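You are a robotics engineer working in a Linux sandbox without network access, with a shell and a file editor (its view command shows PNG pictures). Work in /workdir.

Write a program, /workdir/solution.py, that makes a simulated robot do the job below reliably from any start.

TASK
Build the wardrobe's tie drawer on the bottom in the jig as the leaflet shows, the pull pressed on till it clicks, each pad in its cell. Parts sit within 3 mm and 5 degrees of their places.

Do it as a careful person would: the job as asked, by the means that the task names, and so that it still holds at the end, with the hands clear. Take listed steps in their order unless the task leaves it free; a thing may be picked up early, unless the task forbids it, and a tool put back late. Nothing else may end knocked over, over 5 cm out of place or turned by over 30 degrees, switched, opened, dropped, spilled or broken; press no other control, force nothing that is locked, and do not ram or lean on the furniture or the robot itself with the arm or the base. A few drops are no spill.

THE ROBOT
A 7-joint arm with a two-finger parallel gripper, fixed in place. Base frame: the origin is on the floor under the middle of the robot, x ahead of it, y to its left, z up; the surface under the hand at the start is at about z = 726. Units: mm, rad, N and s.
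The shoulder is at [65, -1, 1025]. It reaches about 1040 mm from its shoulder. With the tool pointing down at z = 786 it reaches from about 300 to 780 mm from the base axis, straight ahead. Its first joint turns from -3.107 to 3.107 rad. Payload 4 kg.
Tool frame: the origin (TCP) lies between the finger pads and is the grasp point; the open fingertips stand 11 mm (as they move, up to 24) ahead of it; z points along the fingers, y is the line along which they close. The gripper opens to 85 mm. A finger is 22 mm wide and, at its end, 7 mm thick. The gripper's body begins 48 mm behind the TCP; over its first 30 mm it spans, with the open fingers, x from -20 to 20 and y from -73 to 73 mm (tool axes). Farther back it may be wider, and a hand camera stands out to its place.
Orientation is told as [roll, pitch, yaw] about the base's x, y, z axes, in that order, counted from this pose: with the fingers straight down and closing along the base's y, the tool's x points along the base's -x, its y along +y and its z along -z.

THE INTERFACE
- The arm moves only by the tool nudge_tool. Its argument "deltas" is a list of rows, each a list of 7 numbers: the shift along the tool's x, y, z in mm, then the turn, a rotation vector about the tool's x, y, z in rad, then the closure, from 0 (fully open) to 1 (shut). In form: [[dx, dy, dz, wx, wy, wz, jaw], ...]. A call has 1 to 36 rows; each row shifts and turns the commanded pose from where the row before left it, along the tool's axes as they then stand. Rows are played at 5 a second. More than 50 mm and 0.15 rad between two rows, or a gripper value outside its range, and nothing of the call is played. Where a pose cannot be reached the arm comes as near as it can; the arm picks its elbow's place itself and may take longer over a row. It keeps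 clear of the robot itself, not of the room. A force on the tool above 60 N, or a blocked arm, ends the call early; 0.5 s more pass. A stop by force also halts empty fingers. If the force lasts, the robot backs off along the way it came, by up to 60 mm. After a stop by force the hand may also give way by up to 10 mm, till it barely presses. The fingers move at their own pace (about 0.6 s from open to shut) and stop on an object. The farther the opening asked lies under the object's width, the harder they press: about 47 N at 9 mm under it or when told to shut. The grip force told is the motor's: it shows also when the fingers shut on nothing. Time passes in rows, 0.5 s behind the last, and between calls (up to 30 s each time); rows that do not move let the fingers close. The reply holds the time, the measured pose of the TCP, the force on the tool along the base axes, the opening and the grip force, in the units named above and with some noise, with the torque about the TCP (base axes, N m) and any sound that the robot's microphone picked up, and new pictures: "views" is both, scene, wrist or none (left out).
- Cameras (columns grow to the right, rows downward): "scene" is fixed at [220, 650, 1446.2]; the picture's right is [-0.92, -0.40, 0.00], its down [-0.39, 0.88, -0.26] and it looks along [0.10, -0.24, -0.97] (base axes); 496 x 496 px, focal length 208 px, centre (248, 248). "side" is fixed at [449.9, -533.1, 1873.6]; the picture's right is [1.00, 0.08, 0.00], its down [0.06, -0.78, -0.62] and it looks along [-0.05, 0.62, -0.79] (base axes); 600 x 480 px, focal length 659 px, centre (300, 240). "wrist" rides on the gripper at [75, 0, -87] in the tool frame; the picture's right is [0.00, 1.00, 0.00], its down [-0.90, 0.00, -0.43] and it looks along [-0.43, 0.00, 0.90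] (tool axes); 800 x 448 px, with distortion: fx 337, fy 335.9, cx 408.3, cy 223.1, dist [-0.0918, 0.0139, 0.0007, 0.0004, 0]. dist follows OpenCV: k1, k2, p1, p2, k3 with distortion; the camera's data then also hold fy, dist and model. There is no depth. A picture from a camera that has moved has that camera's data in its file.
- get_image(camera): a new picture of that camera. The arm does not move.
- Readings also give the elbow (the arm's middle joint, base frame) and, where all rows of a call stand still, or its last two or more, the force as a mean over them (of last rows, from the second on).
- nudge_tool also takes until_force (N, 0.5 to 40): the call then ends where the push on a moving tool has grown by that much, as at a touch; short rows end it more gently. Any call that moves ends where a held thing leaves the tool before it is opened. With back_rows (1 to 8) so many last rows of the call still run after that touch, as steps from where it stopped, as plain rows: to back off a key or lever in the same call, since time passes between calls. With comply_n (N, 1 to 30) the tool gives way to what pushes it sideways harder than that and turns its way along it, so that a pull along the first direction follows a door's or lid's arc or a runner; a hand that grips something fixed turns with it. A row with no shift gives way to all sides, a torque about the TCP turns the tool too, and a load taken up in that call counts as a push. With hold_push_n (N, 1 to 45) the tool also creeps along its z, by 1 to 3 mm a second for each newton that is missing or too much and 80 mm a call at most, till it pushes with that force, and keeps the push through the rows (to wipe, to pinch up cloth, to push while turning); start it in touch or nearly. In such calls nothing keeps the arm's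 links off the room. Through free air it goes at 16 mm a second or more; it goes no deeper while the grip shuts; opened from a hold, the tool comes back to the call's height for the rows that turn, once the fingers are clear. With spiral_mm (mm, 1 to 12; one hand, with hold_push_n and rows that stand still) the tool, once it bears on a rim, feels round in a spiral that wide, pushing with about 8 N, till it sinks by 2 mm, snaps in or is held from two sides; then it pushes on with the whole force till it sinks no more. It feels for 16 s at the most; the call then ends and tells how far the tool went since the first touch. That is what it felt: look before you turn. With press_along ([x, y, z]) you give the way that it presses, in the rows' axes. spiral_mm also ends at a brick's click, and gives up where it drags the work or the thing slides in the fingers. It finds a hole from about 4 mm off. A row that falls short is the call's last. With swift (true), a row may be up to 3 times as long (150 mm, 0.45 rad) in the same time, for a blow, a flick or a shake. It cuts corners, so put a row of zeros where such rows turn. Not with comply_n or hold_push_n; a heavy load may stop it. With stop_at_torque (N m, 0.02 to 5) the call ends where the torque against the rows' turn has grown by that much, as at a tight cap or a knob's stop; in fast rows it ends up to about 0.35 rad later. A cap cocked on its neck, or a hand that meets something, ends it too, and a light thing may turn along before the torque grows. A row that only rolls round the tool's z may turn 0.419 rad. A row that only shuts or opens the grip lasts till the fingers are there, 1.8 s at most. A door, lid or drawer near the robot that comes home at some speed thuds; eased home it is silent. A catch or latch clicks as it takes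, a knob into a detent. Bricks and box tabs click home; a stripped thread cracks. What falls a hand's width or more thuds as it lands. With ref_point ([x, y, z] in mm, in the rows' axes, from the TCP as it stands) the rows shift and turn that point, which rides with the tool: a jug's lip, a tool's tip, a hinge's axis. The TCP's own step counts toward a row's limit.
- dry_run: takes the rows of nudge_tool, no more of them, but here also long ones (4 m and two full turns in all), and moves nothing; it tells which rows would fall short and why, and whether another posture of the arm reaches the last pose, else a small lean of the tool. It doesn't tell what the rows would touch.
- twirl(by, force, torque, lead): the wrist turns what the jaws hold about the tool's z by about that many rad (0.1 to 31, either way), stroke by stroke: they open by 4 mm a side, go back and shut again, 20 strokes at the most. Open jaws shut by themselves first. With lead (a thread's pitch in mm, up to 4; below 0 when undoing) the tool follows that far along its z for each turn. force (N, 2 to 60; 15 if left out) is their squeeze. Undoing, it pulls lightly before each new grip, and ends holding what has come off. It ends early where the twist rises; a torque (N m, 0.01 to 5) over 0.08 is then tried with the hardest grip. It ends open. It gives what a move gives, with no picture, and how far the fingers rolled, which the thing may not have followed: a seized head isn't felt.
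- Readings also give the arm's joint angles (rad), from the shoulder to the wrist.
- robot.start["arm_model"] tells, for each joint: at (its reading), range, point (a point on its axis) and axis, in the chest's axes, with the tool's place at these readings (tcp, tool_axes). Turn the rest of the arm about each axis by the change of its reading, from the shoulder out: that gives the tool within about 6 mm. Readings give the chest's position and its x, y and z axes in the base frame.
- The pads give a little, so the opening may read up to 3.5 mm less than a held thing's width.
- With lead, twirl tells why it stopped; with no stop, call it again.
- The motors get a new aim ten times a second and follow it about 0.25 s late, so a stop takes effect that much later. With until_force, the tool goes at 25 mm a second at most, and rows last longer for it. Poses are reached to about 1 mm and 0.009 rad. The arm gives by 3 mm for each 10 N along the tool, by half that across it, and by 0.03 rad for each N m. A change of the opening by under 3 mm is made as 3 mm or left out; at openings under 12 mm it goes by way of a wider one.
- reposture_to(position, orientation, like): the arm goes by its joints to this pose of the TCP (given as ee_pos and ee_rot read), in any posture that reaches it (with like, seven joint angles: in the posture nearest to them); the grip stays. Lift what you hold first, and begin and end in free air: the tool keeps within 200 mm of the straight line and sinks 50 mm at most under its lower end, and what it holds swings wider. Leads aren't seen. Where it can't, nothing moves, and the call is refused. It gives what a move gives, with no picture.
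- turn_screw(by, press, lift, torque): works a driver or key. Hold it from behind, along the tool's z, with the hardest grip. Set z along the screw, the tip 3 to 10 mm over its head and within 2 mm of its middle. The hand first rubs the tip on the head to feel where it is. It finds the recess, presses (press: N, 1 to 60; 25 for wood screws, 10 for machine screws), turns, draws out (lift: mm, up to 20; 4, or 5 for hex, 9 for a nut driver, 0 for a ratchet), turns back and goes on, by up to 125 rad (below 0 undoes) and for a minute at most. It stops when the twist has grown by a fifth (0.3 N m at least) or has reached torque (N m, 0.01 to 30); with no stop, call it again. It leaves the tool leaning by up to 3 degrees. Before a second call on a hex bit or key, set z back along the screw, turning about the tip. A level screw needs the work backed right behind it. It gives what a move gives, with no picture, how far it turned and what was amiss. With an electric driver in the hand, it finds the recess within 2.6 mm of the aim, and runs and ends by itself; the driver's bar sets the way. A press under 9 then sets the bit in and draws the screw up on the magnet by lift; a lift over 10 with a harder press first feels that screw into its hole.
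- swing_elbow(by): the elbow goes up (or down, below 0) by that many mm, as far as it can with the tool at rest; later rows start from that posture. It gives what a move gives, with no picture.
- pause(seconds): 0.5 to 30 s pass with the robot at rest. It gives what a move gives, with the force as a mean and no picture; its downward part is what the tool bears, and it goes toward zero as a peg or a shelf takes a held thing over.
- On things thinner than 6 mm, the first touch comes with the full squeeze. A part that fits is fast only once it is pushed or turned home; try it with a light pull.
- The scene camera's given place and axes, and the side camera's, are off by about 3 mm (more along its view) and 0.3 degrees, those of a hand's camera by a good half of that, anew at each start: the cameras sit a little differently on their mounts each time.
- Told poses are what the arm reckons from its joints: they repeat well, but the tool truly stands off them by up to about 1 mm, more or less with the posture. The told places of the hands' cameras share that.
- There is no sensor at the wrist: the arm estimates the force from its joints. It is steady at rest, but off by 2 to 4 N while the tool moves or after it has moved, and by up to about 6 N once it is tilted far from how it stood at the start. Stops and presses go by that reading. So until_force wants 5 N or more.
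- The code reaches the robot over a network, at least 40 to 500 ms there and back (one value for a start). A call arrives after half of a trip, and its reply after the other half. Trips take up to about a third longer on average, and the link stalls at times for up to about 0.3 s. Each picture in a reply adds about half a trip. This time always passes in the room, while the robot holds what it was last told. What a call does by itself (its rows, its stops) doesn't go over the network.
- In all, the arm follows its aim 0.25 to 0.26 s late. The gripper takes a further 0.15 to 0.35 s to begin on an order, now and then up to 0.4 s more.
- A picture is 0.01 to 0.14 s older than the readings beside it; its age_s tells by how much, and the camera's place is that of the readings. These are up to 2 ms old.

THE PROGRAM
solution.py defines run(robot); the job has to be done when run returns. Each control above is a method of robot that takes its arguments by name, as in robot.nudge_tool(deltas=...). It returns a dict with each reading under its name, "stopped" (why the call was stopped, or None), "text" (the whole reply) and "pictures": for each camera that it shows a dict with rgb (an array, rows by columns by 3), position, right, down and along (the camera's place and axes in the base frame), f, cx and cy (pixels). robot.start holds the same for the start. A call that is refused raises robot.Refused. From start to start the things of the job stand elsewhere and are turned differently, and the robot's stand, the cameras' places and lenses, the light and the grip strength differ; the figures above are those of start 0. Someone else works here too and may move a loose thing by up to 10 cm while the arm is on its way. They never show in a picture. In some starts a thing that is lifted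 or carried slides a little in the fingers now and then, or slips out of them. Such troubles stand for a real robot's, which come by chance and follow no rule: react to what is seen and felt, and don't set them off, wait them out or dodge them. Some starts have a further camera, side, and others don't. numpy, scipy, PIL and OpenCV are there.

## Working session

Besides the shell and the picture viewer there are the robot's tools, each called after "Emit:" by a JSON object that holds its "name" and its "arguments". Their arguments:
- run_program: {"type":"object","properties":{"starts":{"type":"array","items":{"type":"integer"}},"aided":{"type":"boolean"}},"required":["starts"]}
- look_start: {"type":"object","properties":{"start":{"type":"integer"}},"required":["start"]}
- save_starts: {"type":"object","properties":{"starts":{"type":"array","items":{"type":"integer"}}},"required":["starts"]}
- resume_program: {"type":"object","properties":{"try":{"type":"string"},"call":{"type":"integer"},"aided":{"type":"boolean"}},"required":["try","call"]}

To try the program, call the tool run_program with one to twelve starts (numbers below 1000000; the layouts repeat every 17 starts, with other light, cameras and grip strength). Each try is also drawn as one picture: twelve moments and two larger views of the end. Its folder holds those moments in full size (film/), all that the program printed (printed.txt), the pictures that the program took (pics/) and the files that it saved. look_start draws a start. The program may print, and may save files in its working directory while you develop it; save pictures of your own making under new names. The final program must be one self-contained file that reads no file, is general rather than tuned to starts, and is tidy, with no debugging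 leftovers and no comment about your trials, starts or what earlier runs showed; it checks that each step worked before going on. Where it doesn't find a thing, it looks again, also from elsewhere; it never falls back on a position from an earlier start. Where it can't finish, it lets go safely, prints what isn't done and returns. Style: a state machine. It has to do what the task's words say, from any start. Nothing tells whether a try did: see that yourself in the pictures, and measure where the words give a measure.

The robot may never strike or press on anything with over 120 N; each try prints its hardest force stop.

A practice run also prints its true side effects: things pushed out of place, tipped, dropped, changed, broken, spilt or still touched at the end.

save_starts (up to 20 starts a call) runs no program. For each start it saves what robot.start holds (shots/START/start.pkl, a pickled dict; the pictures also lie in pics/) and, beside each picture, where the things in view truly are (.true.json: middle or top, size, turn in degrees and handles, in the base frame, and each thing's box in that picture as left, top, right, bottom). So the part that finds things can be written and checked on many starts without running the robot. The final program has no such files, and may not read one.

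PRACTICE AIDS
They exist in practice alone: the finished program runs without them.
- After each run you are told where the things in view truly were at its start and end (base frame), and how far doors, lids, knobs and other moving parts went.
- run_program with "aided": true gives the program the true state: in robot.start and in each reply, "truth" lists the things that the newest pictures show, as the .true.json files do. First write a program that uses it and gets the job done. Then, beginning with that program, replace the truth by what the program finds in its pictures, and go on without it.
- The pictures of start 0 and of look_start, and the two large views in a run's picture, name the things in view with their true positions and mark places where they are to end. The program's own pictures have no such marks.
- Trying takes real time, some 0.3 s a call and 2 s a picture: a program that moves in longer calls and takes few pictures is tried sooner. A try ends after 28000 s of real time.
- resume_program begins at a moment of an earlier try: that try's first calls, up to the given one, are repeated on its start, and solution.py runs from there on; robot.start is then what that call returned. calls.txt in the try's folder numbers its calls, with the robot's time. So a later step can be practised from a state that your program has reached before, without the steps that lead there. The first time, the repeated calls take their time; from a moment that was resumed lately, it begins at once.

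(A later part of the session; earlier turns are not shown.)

Emit:
{"name": "run_program", "arguments": {"starts": [17,19,20,21,22,23,24,26,29,31,32,33], "aided": true}}

```text
start 17: the program ran to its end; ended at 390 s after 239 calls; force stops 0; side effects: td long0 is still touched; td side1 is still touched; picture: runs/012_start17/film.png
truly, at the start (base frame, mm): drawer side middle [145.0, 583.0, 755.0], turned -45.0 degrees; drawer side middle [110.0, 619.0, 755.0], turned 135.0 degrees; beech drawer back middle [260.0, 679.0, 744.0], turned 147.0 degrees; walnut drawer front middle [39.0, 689.0, 765.0], turned -135.0 degrees; long divider middle [428.0, 301.0, 753.0], turned 45.0 degrees; long divider middle [449.0, 279.0, 753.0], turned 45.0 degrees; short divider middle [470.0, 258.0, 753.0], turned 45.0 degrees; short divider middle [491.0, 237.0, 753.0], turned 45.0 degrees; short divider middle [513.0, 216.0, 753.0], turned 45.0 degrees; watch cushion middle [507.0, 12.0, 737.0], turned -122.0 degrees; watch cushion middle [525.0, 105.0, 737.0], turned -6.0 degrees; watch cushion middle [714.0, 248.0, 737.0], turned -123.0 degrees; ring pad middle [726.0, 412.0, 735.0], turned 148.0 degrees; ring pad middle [403.0, 559.0, 735.0], turned 112.0 degrees; edge pull middle [528.0, 388.0, 725.0], turned -153.0 degrees; drawer bottom middle [290.0, 438.0, 736.0], turned -45.0 degrees
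truly, at the end (base frame, mm): drawer side middle [256.0, 438.0, 747.0], turned 79.0 degrees; drawer side middle [383.0, 289.0, 747.0], turned 133.0 degrees; beech drawer back middle [373.0, 438.0, 778.0], turned 134.0 degrees; walnut drawer front middle [233.0, 310.0, 772.0], turned -48.0 degrees; long divider middle [414.0, 286.0, 776.0], turned 45.0 degrees; long divider middle [449.0, 279.0, 753.0], turned 45.0 degrees; short divider middle [470.0, 258.0, 753.0], turned 45.0 degrees; short divider middle [491.0, 237.0, 753.0], turned 45.0 degrees; short divider middle [513.0, 216.0, 753.0], turned 45.0 degrees; watch cushion middle [507.0, 12.0, 737.0], turned -122.0 degrees; watch cushion middle [525.0, 105.0, 737.0], turned -6.0 degrees; watch cushion middle [714.0, 248.0, 737.0], turned -123.0 degrees; ring pad middle [726.0, 412.0, 735.0], turned 148.0 degrees; ring pad middle [403.0, 559.0, 735.0], turned 112.0 degrees; edge pull middle [530.0, 388.0, 725.0], turned -153.0 degrees; drawer bottom middle [289.0, 438.0, 736.0], turned -45.0 degrees
near long divider: it does not go home
near long divider: it does not go home
near long divider: the hand did not reach its place
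near long divider: the hand did not reach its place
near long divider: the hand did not reach its place
near long divider: the hand did not reach its place
near long divider: the hand did not reach its place
near long divider: the hand did not reach its place
near long divider: the hand did not reach its place
near long divider: the hand did not reach its place
near long divider: the hand did not reach its place
near long divider: the hand did not reach its place
Not done: near long divider, far long divider, left short divider, middle short divider, right short divider, pull, left watch cushion, middle watch cushion, right watch cushion, near ring pad, far ring pad

start 19: the program ran to its end; ended at 615 s after 382 calls; force stops 1, the hardest at 64 N; side effects: none; picture: runs/012_start19/film.png
truly, at the start (base frame, mm): drawer side middle [251.0, 548.0, 755.0], turned -45.0 degrees; drawer side middle [216.0, 583.0, 755.0], turned 135.0 degrees; beech drawer back middle [180.0, 619.0, 759.0], turned -135.0 degrees; walnut drawer front middle [145.0, 654.0, 765.0], turned -135.0 degrees; long divider middle [534.0, 265.0, 753.0], turned 45.0 degrees; long divider middle [555.0, 244.0, 753.0], turned 45.0 degrees; short divider middle [576.0, 223.0, 753.0], turned 45.0 degrees; short divider middle [598.0, 202.0, 753.0], turned 45.0 degrees; short divider middle [619.0, 180.0, 753.0], turned 45.0 degrees; watch cushion middle [645.0, -21.0, 737.0], turned 92.0 degrees; watch cushion middle [764.0, 279.0, 737.0], turned 61.0 degrees; watch cushion middle [633.0, 87.0, 737.0], turned -53.0 degrees; ring pad middle [756.0, 160.0, 735.0], turned 81.0 degrees; ring pad middle [676.0, 358.0, 735.0], turned 50.0 degrees; edge pull middle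 [307.0, 697.0, 725.0], turned -63.0 degrees; drawer bottom middle [396.0, 403.0, 736.0], turned -45.0 degrees
truly, at the end (base frame, mm): drawer side middle [317.0, 783.0, 749.0], turned 19.0 degrees; drawer side middle [481.0, 589.0, 756.0], turned 127.0 degrees; beech drawer back middle [482.0, 741.0, 748.0], turned 129.0 degrees; walnut drawer front middle [332.0, 625.0, 790.0], turned -51.0 degrees; long divider middle [357.0, 660.0, 723.0], turned 128.0 degrees; long divider middle [398.0, 707.0, 738.0], turned 109.0 degrees; short divider middle [349.0, 757.0, 742.0], turned 11.0 degrees; short divider middle [368.0, 698.0, 744.0], turned 17.0 degrees; short divider middle [386.0, 644.0, 746.0], turned 15.0 degrees; watch cushion middle [645.0, -21.0, 737.0], turned 92.0 degrees; watch cushion middle [764.0, 279.0, 737.0], turned 61.0 degrees; watch cushion middle [633.0, 87.0, 737.0], turned -53.0 degrees; ring pad middle [756.0, 160.0, 735.0], turned 81.0 degrees; ring pad middle [676.0, 358.0, 735.0], turned 50.0 degrees; edge pull middle [328.0, 621.0, 816.0], turned -51.0 degrees; drawer bottom middle [397.0, 403.0, 736.0], turned -45.0 degrees
left side: it does not enter its joints
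middle short divider: it has tilted in the fingers
pull: the fingers did not get it
pull: the hand did not reach its place
pull: the hand was stopped on its way (stopped in row 14: the arm was blocked (hand on something outside); the commanded pose is now the measured one)
pull: the hand was stopped on its way (stopped in row 13: the arm was blocked (hand on something outside); the commanded pose is now the measured one)
pull: the hand was stopped on its way (stopped in row 12: the arm was blocked (hand on something outside); the commanded pose is now the measured one)
pull: the hand was stopped on its way (stopped in row 10: the arm was blocked (hand on something outside); the commanded pose is now the measured one)
pull: the hand was stopped on its way (stopped in row 10: the arm was blocked (hand on something outside); the commanded pose is now the measured one)
pull: the hand was stopped on its way (stopped in row 12: the force on the tool passed its limit at 64 N (the readings are from after the stop); the commanded pose is now the measured one)
Not done: pull, left watch cushion, middle watch cushion, right watch cushion, near ring pad, far ring pad

start 20: the program ran to its end; ended at 982 s after 547 calls; force stops 0; side effects: none; picture: runs/012_start20/film.png
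truly, at the start (base frame, mm): drawer side middle [465.0, 260.0, 755.0], turned -90.0 degrees; drawer side middle [465.0, 310.0, 755.0], turned 90.0 degrees; beech drawer back middle [469.0, 478.0, 744.0], turned -18.0 degrees; walnut drawer front middle [465.0, 410.0, 765.0], turned -180.0 degrees; long divider middle [465.0, -140.0, 753.0], turned 0.0 degrees; long divider middle [465.0, -170.0, 753.0], turned 0.0 degrees; short divider middle [465.0, -200.0, 753.0], turned 0.0 degrees; short divider middle [465.0, -230.0, 753.0], turned 0.0 degrees; short divider middle [465.0, -260.0, 753.0], turned 0.0 degrees; watch cushion middle [758.0, -252.0, 737.0], turned -102.0 degrees; watch cushion middle [605.0, -347.0, 737.0], turned 84.0 degrees; watch cushion middle [373.0, -400.0, 737.0], turned 72.0 degrees; ring pad middle [628.0, -436.0, 735.0], turned -60.0 degrees; ring pad middle [647.0, -207.0, 735.0], turned -169.0 degrees; edge pull middle [647.0, -98.0, 725.0], turned -68.0 degrees; shelf pin pack middle [365.0, -515.0, 733.0], turned -4.0 degrees
truly, at the end (base frame, mm): drawer side middle [452.0, 126.0, 769.0], turned -90.0 degrees; drawer side middle [454.0, -114.0, 748.0], turned 90.0 degrees; beech drawer back middle [549.0, 6.0, 765.0], turned 91.0 degrees; walnut drawer front middle [356.0, 5.0, 771.0], turned -90.0 degrees; long divider middle [422.0, 5.0, 759.0], turned 91.0 degrees; long divider middle [448.0, -170.0, 753.0], turned 0.0 degrees; short divider middle [465.0, -200.0, 753.0], turned 0.0 degrees; short divider middle [465.0, -230.0, 753.0], turned 0.0 degrees; short divider middle [465.0, -260.0, 753.0], turned 0.0 degrees; watch cushion middle [758.0, -252.0, 737.0], turned -102.0 degrees; watch cushion middle [605.0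, -347.0, 737.0], turned 84.0 degrees; watch cushion middle [373.0, -400.0, 737.0], turned 72.0 degrees; ring pad middle [628.0, -436.0, 735.0], turned -60.0 degrees; ring pad middle [647.0, -207.0, 735.0], turned -169.0 degrees; edge pull middle [647.0, -98.0, 725.0], turned -68.0 degrees; drawer bottom middle [465.0, 56.0, 736.0], turned -90.0 degrees
front: it does not enter its joints
front: it does not enter its joints
near long divider: it does not go home
near long divider: it does not go home
near long divider: it does not go home
near long divider: it does not enter its joints
far long divider: it does not go home
far long divider: it does not go home
far long divider: it does not enter its joints
far long divider: it has tilted in the fingers
far long divider: it does not enter its joints
far long divider: it has tilted in the fingers
Not done: far long divider, left short divider, middle short divider, right short divider, pull, left watch cushion, middle watch cushion, right watch cushion, near ring pad, far ring pad

start 21: the program ran to its end; ended at 772 s after 415 calls; force stops 0; side effects: none; picture: runs/012_start21/film.png
truly, at the start (base frame, mm): drawer side middle [216.0, 513.0, 755.0], turned -45.0 degrees; drawer side middle [180.0, 548.0, 755.0], turned 135.0 degrees; beech drawer back middle [145.0, 583.0, 759.0], turned -135.0 degrees; walnut drawer front middle [110.0, 619.0, 765.0], turned -135.0 degrees; long divider middle [499.0, 230.0, 753.0], turned 45.0 degrees; long divider middle [520.0, 209.0, 753.0], turned 45.0 degrees; short divider middle [541.0, 187.0, 753.0], turned 45.0 degrees; short divider middle [562.0, 166.0, 753.0], turned 45.0 degrees; short divider middle [583.0, 145.0, 753.0], turned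 45.0 degrees; watch cushion middle [617.0, -55.0, 737.0], turned 106.0 degrees; watch cushion middle [458.0, 66.0, 737.0], turned 115.0 degrees; watch cushion middle [539.0, -6.0, 737.0], turned 165.0 degrees; ring pad middle [707.0, 121.0, 735.0], turned -145.0 degrees; ring pad middle [717.0, 303.0, 735.0], turned -130.0 degrees; edge pull middle [464.0, 507.0, 725.0], turned 81.0 degrees; drawer bottom middle [361.0, 368.0, 736.0], turned -45.0 degrees
truly, at the end (base frame, mm): drawer side middle [310.0, 452.0, 797.0], turned -45.0 degrees; drawer side middle [477.0, 279.0, 785.0], turned 135.0 degrees; beech drawer back middle [460.0, 433.0, 764.0], turned 134.0 degrees; walnut drawer front middle [326.0, 298.0, 808.0], turned -46.0 degrees; long divider middle [367.0, 344.0, 759.0], turned 134.0 degrees; long divider middle [413.0, 387.0, 759.0], turned 134.0 degrees; short divider middle [350.0, 408.0, 759.0], turned 43.0 degrees; short divider middle [390.0, 366.0, 759.0], turned 43.0 degrees; short divider middle [431.0, 323.0, 759.0], turned 43.0 degrees; watch cushion middle [617.0, -55.0, 737.0], turned 106.0 degrees; watch cushion middle [458.0, 66.0, 737.0], turned 115.0 degrees; watch cushion middle [539.0, -6.0, 737.0], turned 165.0 degrees; ring pad middle [707.0, 121.0, 735.0], turned -145.0 degrees; ring pad middle [717.0, 303.0, 735.0], turned -130.0 degrees; edge pull middle [312.0, 289.0, 756.0], turned 134.0 degrees; drawer bottom middle [361.0, 367.0, 736.0], turned -45.0 degrees
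truly, parts that move: fittings box right front ear turns from 90 (shut) to 0 (open) degrees: -0 at the start, -0 to -0 on the way, -0 at the end
back: the hand was stopped on its way (stopped in row 3: the held thing left the tool; the commanded pose is now the measured one)
near long divider: it does not go home
right short divider: it does not go home
pull: it slipped out of the fingers
pull: it is nowhere to be seen
pull: it is nowhere to be seen
Not done: pull, left watch cushion, middle watch cushion, right watch cushion, near ring pad, far ring pad

start 22: the program ran to its end; ended at 678 s after 414 calls; force stops 0; side effects: none; picture: runs/012_start22/film.png
truly, at the start (base frame, mm): drawer side middle [465.0, 260.0, 755.0], turned -90.0 degrees; drawer side middle [465.0, 310.0, 755.0], turned 90.0 degrees; beech drawer back middle [462.0, 360.0, 759.0], turned -180.0 degrees; walnut drawer front middle [465.0, 410.0, 765.0], turned -180.0 degrees; long divider middle [465.0, -140.0, 753.0], turned 0.0 degrees; long divider middle [465.0, -170.0, 753.0], turned 0.0 degrees; short divider middle [465.0, -200.0, 753.0], turned 0.0 degrees; short divider middle [465.0, -230.0, 753.0], turned 0.0 degrees; short divider middle [465.0, -260.0, 753.0], turned 0.0 degrees; watch cushion middle [521.0, -380.0, 737.0], turned 104.0 degrees; watch cushion middle [659.0, -288.0, 737.0], turned 112.0 degrees; watch cushion middle [298.0, -141.0, 737.0], turned 160.0 degrees; ring pad middle [388.0, -349.0, 735.0], turned 5.0 degrees; ring pad middle [656.0, -31.0, 735.0], turned 71.0 degrees; edge pull middle [639.0, 128.0, 725.0], turned -160.0 degrees; drawer bottom middle [465.0, 55.0, 736.0], turned -90.0 degrees
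truly, at the end (base frame, mm): drawer side middle [466.0, 175.0, 762.0], turned -90.0 degrees; drawer side middle [466.0, -65.0, 762.0], turned 90.0 degrees; beech drawer back middle [562.0, 55.0, 765.0], turned 90.0 degrees; walnut drawer front middle [371.0, 54.0, 796.0], turned -90.0 degrees; long divider middle [435.0, 55.0, 759.0], turned 90.0 degrees; long divider middle [497.0, 55.0, 759.0], turned 90.0 degrees; short divider middle [466.0, 114.0, 759.0], turned 0.0 degrees; short divider middle [466.0, 55.0, 759.0], turned 0.0 degrees; short divider middle [466.0, -3.0, 759.0], turned 0.0 degrees; watch cushion middle [521.0, -380.0, 737.0], turned 104.0 degrees; watch cushion middle [659.0, -288.0, 737.0], turned 112.0 degrees; watch cushion middle [298.0, -141.0, 737.0], turned 160.0 degrees; ring pad middle [388.0, -349.0, 735.0], turned 5.0 degrees; ring pad middle [656.0, -31.0, 735.0], turned 71.0 degrees; edge pull middle [364.0, 54.0, 822.0], turned -90.0 degrees; drawer bottom middle [465.0, 55.0, 736.0], turned -90.0 degrees
pull: it does not click
pull: the hand was stopped on its way (stopped in row 2: the arm was blocked; the commanded pose is now the measured one)
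pull: the hand was stopped on its way (stopped in row 5: the arm was blocked; the commanded pose is now the measured one)
pull: it is nowhere to be seen
Not done: pull, left watch cushion, middle watch cushion, right watch cushion, near ring pad, far ring pad

start 23: the program ran to its end; ended at 231 s after 90 calls; force stops 0; side effects: none; picture: runs/012_start23/film.png
truly, at the start (base frame, mm): drawer side middle [251.0, 477.0, 755.0], turned -45.0 degrees; drawer side middle [216.0, 513.0, 755.0], turned 135.0 degrees; beech drawer back middle [180.0, 548.0, 759.0], turned -135.0 degrees; walnut drawer front middle [145.0, 583.0, 765.0], turned -135.0 degrees; long divider middle [534.0, 194.0, 753.0], turned 45.0 degrees; long divider middle [555.0, 173.0, 753.0], turned 45.0 degrees; short divider middle [576.0, 152.0, 753.0], turned 45.0 degrees; short divider middle [598.0, 131.0, 753.0], turned 45.0 degrees; short divider middle [619.0, 110.0, 753.0], turned 45.0 degrees; watch cushion middle [630.0, -3.0, 737.0], turned 13.0 degrees; watch cushion middle [691.0, -73.0, 737.0], turned -144.0 degrees; watch cushion middle [505.0, 8.0, 737.0], turned 114.0 degrees; ring pad middle [738.0, 11.0, 735.0], turned -175.0 degrees; ring pad middle [790.0, 94.0, 735.0], turned -124.0 degrees; edge pull middle [686.0, 311.0, 725.0], turned -75.0 degrees; drawer bottom middle [396.0, 332.0, 736.0], turned -45.0 degrees
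truly, at the end (base frame, mm): drawer side middle [291.0, 460.0, 740.0], turned -45.0 degrees; drawer side middle [311.0, 417.0, 761.0], turned -45.0 degrees; beech drawer back middle [180.0, 548.0, 759.0], turned -135.0 degrees; walnut drawer front middle [145.0, 583.0, 765.0], turned -135.0 degrees; long divider middle [534.0, 194.0, 753.0], turned 45.0 degrees; long divider middle [555.0, 173.0, 753.0], turned 45.0 degrees; short divider middle [576.0, 152.0, 753.0], turned 45.0 degrees; short divider middle [598.0, 131.0, 753.0], turned 45.0 degrees; short divider middle [619.0, 110.0, 753.0], turned 45.0 degrees; watch cushion middle [630.0, -3.0, 737.0], turned 13.0 degrees; watch cushion middle [691.0, -73.0, 737.0], turned -144.0 degrees; watch cushion middle [505.0, 8.0, 737.0], turned 114.0 degrees; ring pad middle [738.0, 11.0, 735.0], turned -175.0 degrees; ring pad middle [790.0, 94.0, 735.0], turned -124.0 degrees; edge pull middle [686.0, 311.0, 725.0], turned -75.0 degrees; drawer bottom middle [396.0, 332.0, 736.0], turned -45.0 degrees
left side: the hand was stopped on its way (stopped in row 4: the held thing left the tool; the commanded pose is now the measured one)
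right side: it is nowhere to be seen
right side: it is nowhere to be seen
Not done: right side, front, back, near long divider, far long divider, left short divider, middle short divider, right short divider, pull, left watch cushion, middle watch cushion, right watch cushion, near ring pad, far ring pad

start 24: the program ran to its end; ended at 722 s after 420 calls; force stops 0; side effects: none; picture: runs/012_start24/film.png
truly, at the start (base frame, mm): drawer side middle [251.0, 548.0, 755.0], turned -45.0 degrees; drawer side middle [216.0, 583.0, 755.0], turned 135.0 degrees; beech drawer back middle [180.0, 619.0, 759.0], turned -135.0 degrees; walnut drawer front middle [145.0, 654.0, 765.0], turned -135.0 degrees; long divider middle [534.0, 265.0, 753.0], turned 45.0 degrees; long divider middle [555.0, 244.0, 753.0], turned 45.0 degrees; short divider middle [576.0, 223.0, 753.0], turned 45.0 degrees; short divider middle [598.0, 202.0, 753.0], turned 45.0 degrees; short divider middle [619.0, 180.0, 753.0], turned 45.0 degrees; watch cushion middle [659.0, 115.0, 737.0], turned 135.0 degrees; watch cushion middle [569.0, 43.0, 737.0], turned 174.0 degrees; watch cushion middle [673.0, 377.0, 737.0], turned -24.0 degrees; ring pad middle [773.0, 193.0, 735.0], turned 44.0 degrees; ring pad middle [796.0, 388.0, 735.0], turned 13.0 degrees; edge pull middle [445.0, 594.0, 725.0], turned 7.0 degrees; drawer bottom middle [396.0, 403.0, 736.0], turned -45.0 degrees
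truly, at the end (base frame, mm): drawer side middle [319.0, 484.0, 766.0], turned -36.0 degrees; drawer side middle [515.0, 345.0, 769.0], turned 144.0 degrees; beech drawer back middle [473.0, 493.0, 764.0], turned 145.0 degrees; walnut drawer front middle [361.0, 336.0, 771.0], turned -35.0 degrees; long divider middle [399.0, 389.0, 759.0], turned 145.0 degrees; long divider middle [435.0, 439.0, 759.0], turned 145.0 degrees; short divider middle [417.0, 414.0, 759.0], turned 54.0 degrees; short divider middle [369.0, 448.0, 759.0], turned 54.0 degrees; short divider middle [465.0, 381.0, 759.0], turned 54.0 degrees; watch cushion middle [659.0, 115.0, 737.0], turned 135.0 degrees; watch cushion middle [569.0, 43.0, 737.0], turned 174.0 degrees; watch cushion middle [673.0, 377.0, 737.0], turned -24.0 degrees; ring pad middle [773.0, 193.0, 735.0], turned 44.0 degrees; ring pad middle [796.0, 388.0, 735.0], turned 13.0 degrees; edge pull middle [356.0, 330.0, 796.0], turned -35.0 degrees; drawer bottom middle [396.0, 404.0, 736.0], turned -45.0 degrees
front: the hand was stopped on its way (stopped in row 3: the held thing left the tool; the commanded pose is now the measured one)
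left short divider: it does not go home
left short divider: it does not go home
left short divider: the hand was stopped on its way (stopped in row 3: the held thing left the tool; the commanded pose is now the measured one)
middle short divider: the hand did not reach its place
middle short divider: the hand did not reach its place
pull: the hand was stopped on its way (stopped in row 2: the arm was blocked; the commanded pose is now the measured one)
pull: the hand was stopped on its way (stopped in row 5: the arm was blocked; the commanded pose is now the measured one)
pull: it is nowhere to be seen
Not done: pull, left watch cushion, middle watch cushion, right watch cushion, near ring pad, far ring pad

start 26: the program ran to its end; ended at 905 s after 466 calls; force stops 0; side effects: none; picture: runs/012_start26/film.png
truly, at the start (base frame, mm): drawer side middle [465.0, 310.0, 755.0], turned -90.0 degrees; drawer side middle [465.0, 360.0, 755.0], turned 90.0 degrees; beech drawer back middle [518.0, 275.0, 744.0], turned -2.0 degrees; walnut drawer front middle [465.0, 460.0, 765.0], turned -180.0 degrees; long divider middle [465.0, -90.0, 753.0], turned 0.0 degrees; long divider middle [465.0, -120.0, 753.0], turned 0.0 degrees; short divider middle [465.0, -150.0, 753.0], turned 0.0 degrees; short divider middle [465.0, -180.0, 753.0], turned 0.0 degrees; short divider middle [465.0, -210.0, 753.0], turned 0.0 degrees; watch cushion middle [357.0, -315.0, 737.0], turned -82.0 degrees; watch cushion middle [473.0, -333.0, 737.0], turned -176.0 degrees; watch cushion middle [625.0, -178.0, 737.0], turned -170.0 degrees; ring pad middle [611.0, -355.0, 735.0], turned 154.0 degrees; ring pad middle [643.0, 27.0, 735.0], turned 63.0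 degrees; edge pull middle [635.0, 183.0, 725.0], turned 75.0 degrees; green wax tin middle [480.0, -460.0, 732.0], turned -90.0 degrees
truly, at the end (base frame, mm): drawer side middle [466.0, 225.0, 766.0], turned -90.0 degrees; drawer side middle [466.0, -15.0, 766.0], turned 90.0 degrees; beech drawer back middle [562.0, 106.0, 765.0], turned 90.0 degrees; walnut drawer front middle [373.0, 106.0, 805.0], turned -90.0 degrees; long divider middle [435.0, 105.0, 759.0], turned 90.0 degrees; long divider middle [497.0, 105.0, 759.0], turned 90.0 degrees; short divider middle [466.0, 164.0, 759.0], turned 0.0 degrees; short divider middle [466.0, 105.0, 759.0], turned 0.0 degrees; short divider middle [466.0, 46.0, 759.0], turned 0.0 degrees; watch cushion middle [357.0, -315.0, 737.0], turned -82.0 degrees; watch cushion middle [473.0, -333.0, 737.0], turned -176.0 degrees; watch cushion middle [625.0, -178.0, 737.0], turned -170.0 degrees; ring pad middle [611.0, -355.0, 735.0], turned 154.0 degrees; ring pad middle [643.0, 27.0, 735.0], turned 63.0 degrees; edge pull middle [366.0, 107.0, 831.0], turned -90.0 degrees; drawer bottom middle [465.0, 105.0, 736.0], turned -90.0 degrees
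right short divider: it does not go home
right short divider: it does not enter its joints
pull: the hand did not reach its place
pull: the hand was stopped on its way (stopped in row 2: the arm was blocked; the commanded pose is now the measured one)
pull: the hand was stopped on its way (stopped in row 7: the held thing left the tool; the commanded pose is now the measured one)
pull: it is nowhere to be seen
Not done: pull, left watch cushion, middle watch cushion, right watch cushion, near ring pad, far ring pad

start 29: the program ran to its end; ended at 739 s after 484 calls; force stops 0; side effects: none; picture: runs/012_start29/film.png
truly, at the start (base frame, mm): drawer side middle [415.0, 260.0, 755.0], turned -90.0 degrees; drawer side middle [415.0, 310.0, 755.0], turned 90.0 degrees; beech drawer back middle [510.0, 447.0, 744.0], turned 5.0 degrees; walnut drawer front middle [415.0, 410.0, 765.0], turned -180.0 degrees; long divider middle [415.0, -140.0, 753.0], turned 0.0 degrees; long divider middle [415.0, -170.0, 753.0], turned 0.0 degrees; short divider middle [415.0, -200.0, 753.0], turned 0.0 degrees; short divider middle [415.0, -230.0, 753.0], turned 0.0 degrees; short divider middle [415.0, -260.0, 753.0], turned 0.0 degrees; watch cushion middle [274.0, -235.0, 737.0], turned -100.0 degrees; watch cushion middle [405.0, -350.0, 737.0], turned -83.0 degrees; watch cushion middle [507.0, -383.0, 737.0], turned 11.0 degrees; ring pad middle [681.0, -219.0, 735.0], turned -110.0 degrees; ring pad middle [584.0, 71.0, 735.0], turned -31.0 degrees; edge pull middle [563.0, 266.0, 725.0], turned 126.0 degrees; shelf pin pack middle [315.0, -515.0, 733.0], turned -4.0 degrees
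truly, at the end (base frame, mm): drawer side middle [414.0, 175.0, 761.0], turned -90.0 degrees; drawer side middle [391.0, -108.0, 755.0], turned 94.0 degrees; beech drawer back middle [485.0, 18.0, 765.0], turned 91.0 degrees; walnut drawer front middle [279.0, 5.0, 760.0], turned -83.0 degrees; long divider middle [383.0, 54.0, 759.0], turned 90.0 degrees; long divider middle [445.0, 55.0, 759.0], turned 90.0 degrees; short divider middle [413.0, -125.0, 761.0], turned 0.0 degrees; short divider middle [415.0, -230.0, 753.0], turned 0.0 degrees; short divider middle [413.0, -259.0, 753.0], turned 0.0 degrees; watch cushion middle [274.0, -235.0, 737.0], turned -100.0 degrees; watch cushion middle [405.0, -350.0, 737.0], turned -83.0 degrees; watch cushion middle [507.0, -383.0, 737.0], turned 11.0 degrees; ring pad middle [681.0, -219.0, 735.0], turned -110.0 degrees; ring pad middle [584.0, 71.0, 735.0], turned -31.0 degrees; edge pull middle [563.0, 266.0, 725.0], turned 126.0 degrees; drawer bottom middle [415.0, 55.0, 736.0], turned -90.0 degrees
near long divider: it does not go home
far long divider: it does not go home
left short divider: the hand was stopped on its way (stopped in row 8: the held thing left the tool; the commanded pose is now the measured one)
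left short divider: it does not enter its joints
left short divider: it has tilted in the fingers
left short divider: it does not enter its joints
left short divider: it does not enter its joints
left short divider: it does not enter its joints
Not done: left short divider, middle short divider, right short divider, pull, left watch cushion, middle watch cushion, right watch cushion, near ring pad, far ring pad

start 31: the program ran to its end; ended at 699 s after 405 calls; force stops 0; side effects: none; picture: runs/012_start31/film.png
truly, at the start (base frame, mm): drawer side middle [286.0, 513.0, 755.0], turned -45.0 degrees; drawer side middle [251.0, 548.0, 755.0], turned 135.0 degrees; beech drawer back middle [216.0, 583.0, 759.0], turned -135.0 degrees; walnut drawer front middle [180.0, 619.0, 765.0], turned -135.0 degrees; long divider middle [569.0, 230.0, 753.0], turned 45.0 degrees; long divider middle [590.0, 209.0, 753.0], turned 45.0 degrees; short divider middle [612.0, 187.0, 753.0], turned 45.0 degrees; short divider middle [633.0, 166.0, 753.0], turned 45.0 degrees; short divider middle [654.0, 145.0, 753.0], turned 45.0 degrees; watch cushion middle [761.0, 144.0, 737.0], turned 1.0 degrees; watch cushion middle [610.0, -5.0, 737.0], turned 84.0 degrees; watch cushion middle [821.0, 370.0, 737.0], turned 173.0 degrees; ring pad middle [779.0, 22.0, 735.0], turned -75.0 degrees; ring pad middle [596.0, 443.0, 735.0], turned 90.0 degrees; edge pull middle [372.0, 643.0, 725.0], turned -13.0 degrees; drawer bottom middle [431.0, 368.0, 736.0], turned -45.0 degrees
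truly, at the end (base frame, mm): drawer side middle [281.0, 653.0, 781.0], turned -10.0 degrees; drawer side middle [517.0, 610.0, 763.0], turned 170.0 degrees; beech drawer back middle [417.0, 727.0, 787.0], turned 169.0 degrees; walnut drawer front middle [381.0, 531.0, 784.0], turned -11.0 degrees; long divider middle [393.0, 605.0, 751.0], turned -10.0 degrees; long divider middle [404.0, 665.0, 761.0], turned -10.0 degrees; short divider middle [342.0, 645.0, 767.0], turned 80.0 degrees; short divider middle [399.0, 635.0, 757.0], turned 79.0 degrees; short divider middle [457.0, 624.0, 752.0], turned 80.0 degrees; watch cushion middle [761.0, 144.0, 737.0], turned 1.0 degrees; watch cushion middle [610.0, -5.0, 737.0], turned 84.0 degrees; watch cushion middle [821.0, 370.0, 737.0], turned 173.0 degrees; ring pad middle [779.0, 22.0, 735.0], turned -75.0 degrees; ring pad middle [596.0, 444.0, 735.0], turned 89.0 degrees; edge pull middle [378.0, 515.0, 807.0], turned -11.0 degrees; drawer bottom middle [431.0, 368.0, 736.0], turned -45.0 degrees
truly, parts that move: fittings box right front ear turns from 90 (shut) to 0 (open) degrees: -0 at the start, -0 to -0 on the way, -0 at the end
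front: it does not enter its joints
front: it does not enter its joints
pull: the hand was stopped on its way (stopped in row 2: the arm was blocked; the commanded pose is now the measured one)
pull: the hand was stopped on its way (stopped in row 4: the arm was blocked (hand on something outside); the commanded pose is now the measured one)
pull: the hand was stopped on its way (stopped in row 7: the arm was blocked; the commanded pose is now the measured one)
pull: it is nowhere to be seen
Not done: pull, left watch cushion, middle watch cushion, right watch cushion, near ring pad, far ring pad

start 32: the program ran to its end; ended at 434 s after 161 calls; force stops 1, the hardest at 60 N; side effects: none; picture: runs/012_start32/film.png
truly, at the start (base frame, mm): drawer side middle [180.0, 619.0, 755.0], turned -45.0 degrees; drawer side middle [145.0, 654.0, 755.0], turned 135.0 degrees; beech drawer back middle [110.0, 689.0, 759.0], turned -135.0 degrees; walnut drawer front middle [74.0, 725.0, 765.0], turned -135.0 degrees; long divider middle [463.0, 336.0, 753.0], turned 45.0 degrees; long divider middle [484.0, 315.0, 753.0], turned 45.0 degrees; short divider middle [506.0, 293.0, 753.0], turned 45.0 degrees; short divider middle [527.0, 272.0, 753.0], turned 45.0 degrees; short divider middle [548.0, 251.0, 753.0], turned 45.0 degrees; watch cushion middle [423.0, 170.0, 737.0], turned -9.0 degrees; watch cushion middle [680.0, 314.0, 737.0], turned -154.0 degrees; watch cushion middle [735.0, 507.0, 737.0], turned 43.0 degrees; ring pad middle [672.0, 205.0, 735.0], turned -78.0 degrees; ring pad middle [565.0, 477.0, 735.0], turned -67.0 degrees; edge pull middle [374.0, 677.0, 725.0], turned -47.0 degrees; drawer bottom middle [325.0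, 474.0, 736.0], turned -45.0 degrees
truly, at the end (base frame, mm): drawer side middle [241.0, 558.0, 761.0], turned -45.0 degrees; drawer side middle [410.0, 388.0, 761.0], turned 135.0 degrees; beech drawer back middle [394.0, 541.0, 765.0], turned 135.0 degrees; walnut drawer front middle [257.0, 405.0, 771.0], turned -45.0 degrees; long divider middle [463.0, 336.0, 753.0], turned 45.0 degrees; long divider middle [484.0, 315.0, 753.0], turned 45.0 degrees; short divider middle [506.0, 293.0, 753.0], turned 45.0 degrees; short divider middle [527.0, 272.0, 753.0], turned 45.0 degrees; short divider middle [548.0, 251.0, 753.0], turned 45.0 degrees; watch cushion middle [423.0, 170.0, 737.0], turned -9.0 degrees; watch cushion middle [680.0, 314.0, 737.0], turned -154.0 degrees; watch cushion middle [735.0, 507.0, 737.0], turned 43.0 degrees; ring pad middle [672.0, 205.0, 735.0], turned -78.0 degrees; ring pad middle [565.0, 477.0, 735.0], turned -67.0 degrees; edge pull middle [374.0, 677.0, 725.0], turned -47.0 degrees; drawer bottom middle [325.0, 473.0, 736.0], turned -45.0 degrees
back: it does not go home
back: it is nowhere to be seen
back: it is nowhere to be seen
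Not done: back, near long divider, far long divider, left short divider, middle short divider, right short divider, pull, left watch cushion, middle watch cushion, right watch cushion, near ring pad, far ring pad

start 33: the program ran to its end; ended at 665 s after 399 calls; force stops 0; side effects: wl lead4 b was pushed out of place; picture: runs/012_start33/film.png
truly, at the start (base frame, mm): drawer side middle [180.0, 619.0, 755.0], turned -45.0 degrees; drawer side middle [145.0, 654.0, 755.0], turned 135.0 degrees; beech drawer back middle [5.0, 786.0, 744.0], turned 72.0 degrees; walnut drawer front middle [74.0, 725.0, 765.0], turned -135.0 degrees; long divider middle [463.0, 336.0, 753.0], turned 45.0 degrees; long divider middle [484.0, 315.0, 753.0], turned 45.0 degrees; short divider middle [506.0, 293.0, 753.0], turned 45.0 degrees; short divider middle [527.0, 272.0, 753.0], turned 45.0 degrees; short divider middle [548.0, 251.0, 753.0], turned 45.0 degrees; watch cushion middle [685.0, 308.0, 737.0], turned -60.0 degrees; watch cushion middle [643.0, 221.0, 737.0], turned 124.0 degrees; watch cushion middle [643.0, 420.0, 737.0], turned -136.0 degrees; ring pad middle [576.0, 160.0, 735.0], turned -138.0 degrees; ring pad middle [313.0, 248.0, 735.0], turned 155.0 degrees; edge pull middle [393.0, 675.0, 725.0], turned -21.0 degrees; drawer bottom middle [325.0, 474.0, 736.0], turned -45.0 degrees
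truly, at the end (base frame, mm): drawer side middle [-55.0, 936.0, 752.0], turned -107.0 degrees; drawer side middle [-123.0, 703.0, 747.0], turned 72.0 degrees; beech drawer back middle [392.0, 543.0, 765.0], turned 134.0 degrees; walnut drawer front middle [-181.0, 848.0, 750.0], turned -107.0 degrees; long divider middle [302.0, 452.0, 759.0], turned 135.0 degrees; long divider middle [345.0, 496.0, 759.0], turned 135.0 degrees; short divider middle [510.0, 298.0, 753.0], turned 45.0 degrees; short divider middle [527.0, 272.0, 753.0], turned 45.0 degrees; short divider middle [548.0, 251.0, 753.0], turned 45.0 degrees; watch cushion middle [685.0, 308.0, 737.0], turned -60.0 degrees; watch cushion middle [643.0, 221.0, 737.0], turned 124.0 degrees; watch cushion middle [643.0, 420.0, 737.0], turned -136.0 degrees; ring pad middle [576.0, 160.0, 735.0], turned -138.0 degrees; ring pad middle [313.0, 248.0, 735.0], turned 155.0 degrees; edge pull middle [393.0, 675.0, 725.0], turned -21.0 degrees; drawer bottom middle [325.0, 474.0, 736.0], turned -45.0 degrees
back: it does not go home
near long divider: it does not go home
left short divider: it does not go home
left short divider: it does not enter its joints
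left short divider: it does not go home
left short divider: it does not go home
left short divider: it does not go home
left short divider: it does not enter its joints
Not done: left short divider, middle short divider, right short divider, pull, left watch cushion, middle watch cushion, right watch cushion, near ring pad, far ring pad
```

```bash
cd /workdir && cat > an.py <<'E'
import sys,glob,re
run=sys.argv[1]; only=sys.argv[2:] 
for d in sorted(glob.glob(f'runs/{run}_*'),key=lambda d:int(d.split('start')[1])):
    if only and d.split('start')[1] not in only: continue
    L=open(d+'/notes.txt').read().split('\n'); print('=====',d.split('start')[1],L[0]); part=None; out=''
    for l in L:
        if l.startswith('##'):
            p=' '.join(l.split()[2:])
            if p!=part:
                if out: print(out)
                part=p; out=''.join(w[0] for w in p.split()[:-1])+(p.split()[-1][:4] if p else '')+':'
        elif l.startswith('lined'):
            v=[float(x) for x in re.findall(r'-?\d+\.\d+',l)]; out+=' [%.1f %.1f %.2f]'%(v[0],v[1],v[5])
        elif l.startswith('PROBE'):
            w=l.split(); out+=' %s/%s%s'%(w[3],w[5][:-1],'S' if w[6]=='True' else '')
        elif l.startswith('SEATED'):
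            v=[float(x) for x in re.findall(r'-?\d+\.\d+',l)]; out+=' =z%.1f,p%.1f'%(v[2],v[4])+(' click' if 'True' in l else '')
        elif l.startswith('TROUBLE'): out+=' !'+('left' if 'left the' in l else l.split()[-1][:7])
    print(out)
E
python an.py 012 | cut -c1-330
```

```text
===== 17 ROUGH True
lside: [-0.2 -1.0 -0.03] 1.3/-0.0 =z-0.7,p0.2
rside: [0.1 0.3 -0.37] 0.6/-0.0 =z0.2,p0.0
fron: [-0.0 1.6 0.04] 3.5/-0.0 [-0.1 1.6 0.04] 3.3/-0.0 [-0.2 -0.8 -0.07] 0.2/0.0 =z-0.7,p-0.6
back: [0.2 0.9 0.27] 3.2/0.0 [0.1 0.5 -0.02] 0.2/0.0 =z-1.0,p0.0
nldivi: [1.1 -0.1 0.13] 0.7/0.2 =z27.4,p-7.8 !home [0.1 0.5 0.02] 1.1/0.5 =z28.9,p-7.7 !home !place !place !place !place !place !place !place !place !place !place
===== 19 ROUGH True
lside: [0.0 -0.6 -0.41] 3.0/0.4 [0.0 0.3 0.04] 0.7/-0.0S [0.1 -0.5 -0.01] 5.3/-0.3 [0.8 -0.2 -0.07] 5.5/-0.4 !joints [-0.5 -0.1 0.07] -0.9/-0.0 =z-0.5,p0.2
rside: [-1.6 0.1 0.07] 3.7/0.2 [-0.1 0.6 0.01] -0.9/-0.0 =z-0.1,p-0.2
fron: [1.5 -0.3 0.01] 3.9/-0.0 [-0.0 0.4 0.01] 0.4/0.3S [-0.0 -0.7 -0.04] 0.3/-0.3 =z0.1,p0.1
back: [-0.2 -1.0 -0.10] -0.3/0.0 =z-0.7,p0.1
nldivi: [1.2 -0.0 0.02] 1.2/0.6 [-0.3 0.5 0.08] -0.3/0.0 =z-0.6,p0.2
fldivi: [-1.9 0.1 -0.01] -0.7/0.1 =z-0.5,p-0.0
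lsdivi: [-0.0 1.1 -0.03] -0.7/-0.0 2.8/0.9 [0.3 0.7 0.08] -1.3/-0.0 -1.4/-0.1 =z-0.5,p-0.1
msdivi: [-0.1 -0.8 0.49] 1.1/0.0 2.9/-0.4S !fingers [0.1 0.9 0.08] 0.7/0.0 0.9/0.0 =z0.5,p-0.0
rsdivi: [1.2 0.2 -0.04] -0.6/0.0 -0.7/-0.1 =z-0.7,p-0.2
pull: !it [0.2 -0.8 0.05] =z-0.8,p-0.4 !place !one) !one) !one) !one) !one) !one)
===== 20 ROUGH False
lside: [-0.1 -0.2 -0.06] 0.9/-0.0 =z-0.1,p-0.0
rside: [0.3 0.2 0.04] 0.6/0.0 =z-1.0,p-0.1
fron: [-0.3 0.2 -0.02] 3.1/-0.0 [-0.3 0.8 -0.02] 3.1/-0.0 [-0.3 -0.7 -0.02] 1.0/-0.5S [0.6 0.3 0.10] 3.1/0.1 !joints [-0.5 -0.1 -0.07] 3.1/-0.0 [0.2 0.2 -0.36] 0.4/-0.4S [0.1 -0.2 0.22] 0.6/0.4S [-0.0 -0.0 -0.01] 2.8/0.0 !joints [0.8 0.7 0.04] 3.1/0.0 [-0.5 -0.5 0.04] -0.8/0.0 =z-1.1,p0.1
back: [0.2 0.1 0.02] 0.6/-0.0 =z-1.8,p-0.4
nldivi: [0.0 -0.2 0.07] -0.5/-0.0 =z-2.1,p0.2 !home [0.1 0.4 0.09] 0.5/0.0 =z25.2,p-7.3 !home [0.1 -0.2 0.06] 0.5/-0.0 =z-2.5,p0.4 !home [0.8 -0.1 0.09] -0.2/0.4S !joints [-0.7 -0.0 -0.02] -0.9/0.0 =z-1.2,p0.3
fldivi: [0.3 -0.2 -0.01] 0.3/0.0 =z26.0,p-7.9 !home [-0.2 0.5 0.11] 1.5/-0.0S [-0.3 -0.4 0.04] 0.8/-0.0 =z29.3,p5.5 !home [0.7 -0.1 -0.10] 3.2/-0.6 !joints [-0.4 -0.2 0.07] 3.4/-0.6S [0.2 -0.1 -0.39] 3.7/-0.5S [0.3 0.1 0.39] 3.7/-0.5S !fingers [-0.1 -0.1 0.00] 3.8/0.5S !joints [0.8 0.5 0.11] 3.9/0.5S [-0.3 -0.7 -0.10] 3.2/0.6S !
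===== 21 ROUGH True
lside: [-0.0 0.2 -0.24] 0.5/0.0 =z-0.7,p0.3
rside: [-0.0 -1.0 -0.02] 2.4/0.0 [0.1 0.9 -0.02] 2.2/-0.0 [-0.2 -0.4 0.03] 0.4/0.0 =z0.2,p0.0
fron: [-0.3 -0.5 0.26] 0.7/0.0 =z1.0,p0.2
back: !left [-0.1 1.1 0.05] 3.2/0.0 [0.1 0.7 -0.06] 0.5/-0.4S [0.1 -0.8 -0.10] -0.6/0.0 =z-0.8,p0.2
nldivi: [-0.3 -1.0 0.10] 1.2/-0.5 =z16.6,p6.3 !home [-0.1 0.4 -0.05] -0.4/-0.0 =z-0.6,p0.0
fldivi: [-0.2 0.6 -0.33] 1.0/-0.7S [-0.1 0.3 0.04] -0.9/0.0 =z-0.7,p0.1
lsdivi: [1.4 0.1 -0.03] -1.1/-0.0 -2.0/-0.0 =z0.6,p0.2
msdivi: [0.1 1.8 -0.03] 1.3/-0.2 7.6/0.1 [0.1 0.5 -0.03] 0.7/0.0 3.8/0.8 [0.1 -0.5 0.09] 0.6/0.0 0.8/-0.0 =z-0.1,p-0.1
rsdivi: [-0.1 1.5 -0.00] 2.1/-0.5 [0.1 0.8 0.11] 0.6/-0.0 0.4/0.0S [-0.1 -0.4 0.01] 0.2/-0.0 0.5/-0.0 =z2.8,p-0.2 !home [0.4 0.2 0.10] -1.0/0.0 -0.7/0.0 =z0.2,p-0.2
pull: [-0.0 -1.4 0.10] =z-14.2,p-0.1 !fingers !seen !seen
===== 22 ROUGH True
lside: [0.1 0.7 -0.06] 0.5/0.0 =z0.4,p-0.0
rside: [0.3 1.9 0.07] 3.8/0.1 [-0.2 0.5 0.07] 3.8/0.4 [0.1 -0.7 0.07] -0.0/-0.0 =z-0.1,p-0.2
fron: [-1.2 0.3 -0.02] 4.0/0.0 [-0.1 0.5 -0.02] 4.1/0.0 [0.2 -0.3 -0.02] -0.3/0.0 =z-0.3,p0.1
back: [-0.1 2.2 0.00] 3.6/-0.0 [-0.1 0.6 0.00] -0.6/0.0 =z-0.3,p-0.1
nldivi: [0.1 -0.9 -0.36] 0.3/0.6S [0.2 0.9 -0.04] -0.6/0.0 =z-0.4,p0.0
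fldivi: [0.0 0.9 -0.03] 0.5/0.0 =z-0.1,p0.1
lsdivi: [0.0 0.5 -0.42] 0.2/0.0 0.4/0.0 =z-0.3,p0.1
msdivi: [1.0 0.2 -0.03] 0.4/-0.0 2.2/0.7 [0.1 0.7 -0.03] 0.1/-0.0 0.1/-0.0 =z0.1,p0.3
rsdivi: [1.0 -0.2 -0.04] 0.1/0.0 -0.1/-0.1 =z-0.0,p0.0
pull: [-0.1 -0.3 0.47] =z1.2,p0.2 [-0.1 0.8 -0.10] =z0.4,p-0.1 [-0.1 -0.6 -0.07] =z-0.1,p0.1 [0.7 0.2 0.06] =z1.1,p-2.0 !click [-0.9 -0.3 0.04] =z0.4,p-0.1 !one) !one) !seen
===== 23 ROUGH False
lside: !left [0.0 0.2 -0.01] 3.6/-0.1 [-0.1 0.7 -0.01] 0.6/0.0 =z-0.4,p0.3
rside: !seen !seen
===== 24 ROUGH True
lside: [0.1 1.5 -0.08] 3.4/-0.2 [0.0 0.5 -0.08] 0.3/0.0 =z-0.6,p0.1
rside: [0.1 1.4 0.02] 2.4/-0.2 [0.3 0.6 0.02] 0.3/-0.0 =z0.2,p-0.3
fron: !left [-1.7 0.0 0.01] -0.6/0.0 =z-0.3,p0.1
back: [-0.1 1.1 0.05] 3.6/-0.0 [0.1 0.3 0.05] 3.6/0.0 [-0.1 -0.6 0.05] -0.3/-0.0 =z-0.4,p0.0
nldivi: [0.1 1.7 -0.01] -1.0/-0.0 =z-0.4,p-0.7
fldivi: [0.9 -0.0 0.01] -1.2/-0.0 =z-1.3,p-0.8
lsdivi: [-1.1 -0.3 -0.04] -0.5/0.0 -0.4/0.0 =z-3.7,p-1.4 !home [0.3 0.2 -0.02] -0.9/0.0 -1.1/0.0 =z-5.7,p-2.1 !home !left [-0.1 -0.3 0.08] -0.2/-0.0 -0.1/-0.0 =z-0.6,p-0.3
msdivi: !place !place [-0.0 0.5 -0.23] -0.5/-0.0 -0.6/-0.0 =z-0.8,p-0.2
rsdivi: [-1.2 0.4 -0.02] -0.7/0.0 -1.2/0.1 =z0.6,p-0.8
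pull: [0.0 1.0 -1.29] =z-0.6,p0.0 !one) !one) !seen
===== 26 ROUGH True
lside: [-0.2 -1.9 0.03] 3.9/-0.1 [0.2 0.8 0.03] 0.6/0.0 =z0.6,p-0.1
rside: [-0.2 0.2 0.32] 3.3/0.1 [0.3 0.3 -0.10] 0.7/-0.0 =z-0.3,p-0.2
fron: [-0.3 0.7 0.24] 3.9/0.0 [-0.4 0.5 -0.05] 3.9/0.0 [-0.1 -0.5 -0.05] -0.1/-0.0 =z-0.2,p0.2
back: [-0.1 1.4 0.00] 3.5/0.0 [0.2 0.7 0.12] 3.6/0.0 [0.3 -0.5 -0.11] -0.8/-0.0 =z-0.2,p0.1
nldivi: [0.7 0.1 0.06] -0.8/0.0 =z-0.4,p0.1
fldivi: [-0.9 -0.3 -0.01] -1.2/0.0 =z-0.4,p0.0
lsdivi: [-1.9 -0.3 0.01] -1.1/-0.0 -1.3/0.0 =z-0.9,p-0.4
msdivi: [-0.1 0.6 -0.21] 0.1/0.0 0.4/0.0 =z-0.3,p0.1
rsdivi: [0.1 -0.8 0.53] 2.1/-0.6 [-0.0 0.9 0.02] -0.2/0.0 0.2/0.0 =z-6.5,p-1.5 !home [-0.1 -0.8 0.03] 0.3/0.1 0.4/-0.1S [0.6 0.1 -0.09] 0.3/0.0 0.3/0.0S !joints [-0.4 -0.0 0.03] 0.0/-0.0 -0.2/-0.0 =z-0.3,p-0.3
pull: [0.0 1.3 0.04] =z-9.4,p-0.2 [0.2 0.7 -0.08] =z-13.8,p0.1 [0.0 -0.4 0.04] !place [0.1 -0.4 0.09] =z-0.6,p-0.0 !one) !left !seen
===== 29 ROUGH True
lside: [-0.1 0.8 0.05] 0.6/-0.1 =z0.8,p0.1
rside: [1.5 0.1 0.06] 4.0/0.2 [-0.2 0.7 0.06] 3.9/0.3 [0.1 -0.7 0.06] 1.1/0.1 =z0.6,p0.1
fron: [0.6 -0.0 0.05] 5.1/-0.1 [-0.1 0.4 0.05] 5.3/0.0 [-0.1 -0.7 -0.01] 0.4/0.0 =z1.3,p-0.1
back: [-0.1 0.8 0.49] 1.9/0.4 [0.1 0.4 -0.01] 0.2/-0.0 =z-0.2,p0.1
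nldivi: [1.0 0.1 0.05] 0.9/0.1 =z27.8,p-8.6 !home [0.0 0.4 0.05] -0.2/0.0 =z-0.5,p-0.1
fldivi: [-0.2 -1.8 0.01] 0.4/0.2 =z27.8,p-8.1 !home [0.2 0.4 0.03] -0.2/-0.0 =z-0.6,p0.0
lsdivi: !left [-0.1 0.3 -0.30] 0.3/0.0 3.1/0.8S [0.1 0.7 -0.08] 0.1/-0.0 3.0/0.4S [0.2 -0.5 -0.03] -0.2/-0.0 3.0/0.8 [0.6 -0.1 -0.03] 0.1/-0.0 2.9/0.5 !joints [-0.4 0.1 -0.01] -0.0/-0.0S [-0.1 0.1 -0.30] -0.0/-0.0 3.3/0.6S !fingers [0.1 0.1 0.40] -0.9/-0.0 2.7/0.8S [0.2 0.1 -0.05] -0.5/-0.0 2.8/0.7 !joints [0.5 0.9 0.09] -0.0/0.
===== 31 ROUGH False
lside: [-0.1 0.3 -0.03] 1.1/0.0 =z1.2,p0.1
rside: [-0.1 0.1 -0.00] 1.1/-0.1 =z0.8,p0.0
fron: [0.1 -0.4 0.04] 1.3/0.4S [-0.3 0.5 0.08] 4.1/-0.0 [-0.1 -0.5 0.08] 1.5/0.2S [0.5 0.3 -0.06] 4.0/-0.0 !joints [-0.3 -0.1 -0.07] 1.1/-0.4S [-0.0 0.2 -0.28] 3.8/-0.0 [-0.3 -0.1 0.23] 3.8/0.1 [-0.3 0.1 0.00] 0.7/-0.4S !joints [0.5 0.8 -0.05] 4.3/-0.0 [-0.8 -0.6 -0.05] 0.3/-0.0 =z0.4,p-0.1
back: [0.1 -0.1 0.01] 0.1/0.0 =z-0.2,p-0.1
nldivi: [-0.4 0.2 0.04] -0.1/-0.0 =z-0.1,p0.1
fldivi: [-0.2 0.3 0.06] -0.7/-0.0 =z0.1,p-0.2
lsdivi: [0.1 -0.3 0.11] -0.7/-0.1 -0.5/0.0S [0.3 0.6 -0.01] -0.7/-0.0 -0.2/0.0S [-0.0 -0.4 0.00] -0.4/0.0 -0.1/0.0 =z-1.0,p-0.1
msdivi: [-0.2 -0.1 -0.04] -0.1/0.0 0.2/-0.1 =z0.2,p0.1
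rsdivi: [0.2 -0.2 0.01] -0.5/-0.0 -0.5/-0.0 =z-0.3,p-0.5
pull: [-0.3 0.1 0.13] =z-0.1,p0.2 !one) !one) !one) !seen
===== 32 ROUGH True
lside: [0.1 0.5 0.39] 0.3/-0.0 =z0.1,p-0.1
rside: [0.2 1.2 0.01] 3.6/0.2 [0.2 0.8 0.07] 0.2/-0.1 =z-0.3,p-0.2
fron: [-1.8 0.2 0.03] 4.7/-0.4 [0.2 0.6 0.01] 4.9/-0.2 [-0.1 -0.2 0.01] 0.0/-0.0 =z1.1,p0.1
back: [0.0 2.1 0.02] -0.3/0.0 =z20.8,p0.1 !home !seen !seen
===== 33 ROUGH True
lside: [1.1 -0.1 -0.06] 2.0/-0.0 [0.1 0.4 -0.06] 0.8/-0.0 =z1.1,p-0.2
rside: [-1.5 0.1 -0.06] -0.0/0.1 =z-0.6,p-0.2
fron: [-0.8 0.2 -0.08] 1.0/0.0 =z-0.0,p-0.0
back: [1.8 0.2 0.13] 2.7/0.6 [0.2 0.7 -0.00] 1.1/0.5 =z39.6,p-3.5 !home [0.2 -0.5 -0.01] 1.7/-0.0 [0.8 -0.7 -0.07] 1.0/-0.0 =z-0.5,p-1.2
nldivi: [0.2 0.9 -0.05] -0.1/0.0 =z-2.1,p0.5 !home [0.3 0.7 -0.06] 0.1/0.0 =z-1.7,p0.2
fldivi: [-0.1 1.8 0.08] -0.8/0.0 =z-1.8,p0.5
lsdivi: [0.2 1.5 -0.01] -0.8/0.0 2.6/0.6 [-0.1 0.6 -0.01] -1.0/0.0 -0.7/-0.0 =z17.6,p-0.0 !home [-0.0 -0.5 0.02] -0.5/-0.0S [0.8 -0.1 -0.09] -0.4/0.0 -0.2/0.0S !joints [-0.3 0.1 0.01] -0.7/0.0 -0.8/0.0 =z17.1,p-0.6 !home [0.2 -0.1 -0.45] -0.1/0.0 -0.3/0.0 =z17.4,p0.1 !home [0.1 -0.2 0.29] -0.8/-0.1 -0.9/0.0 =z17.2,p-0.1 !home [-
```

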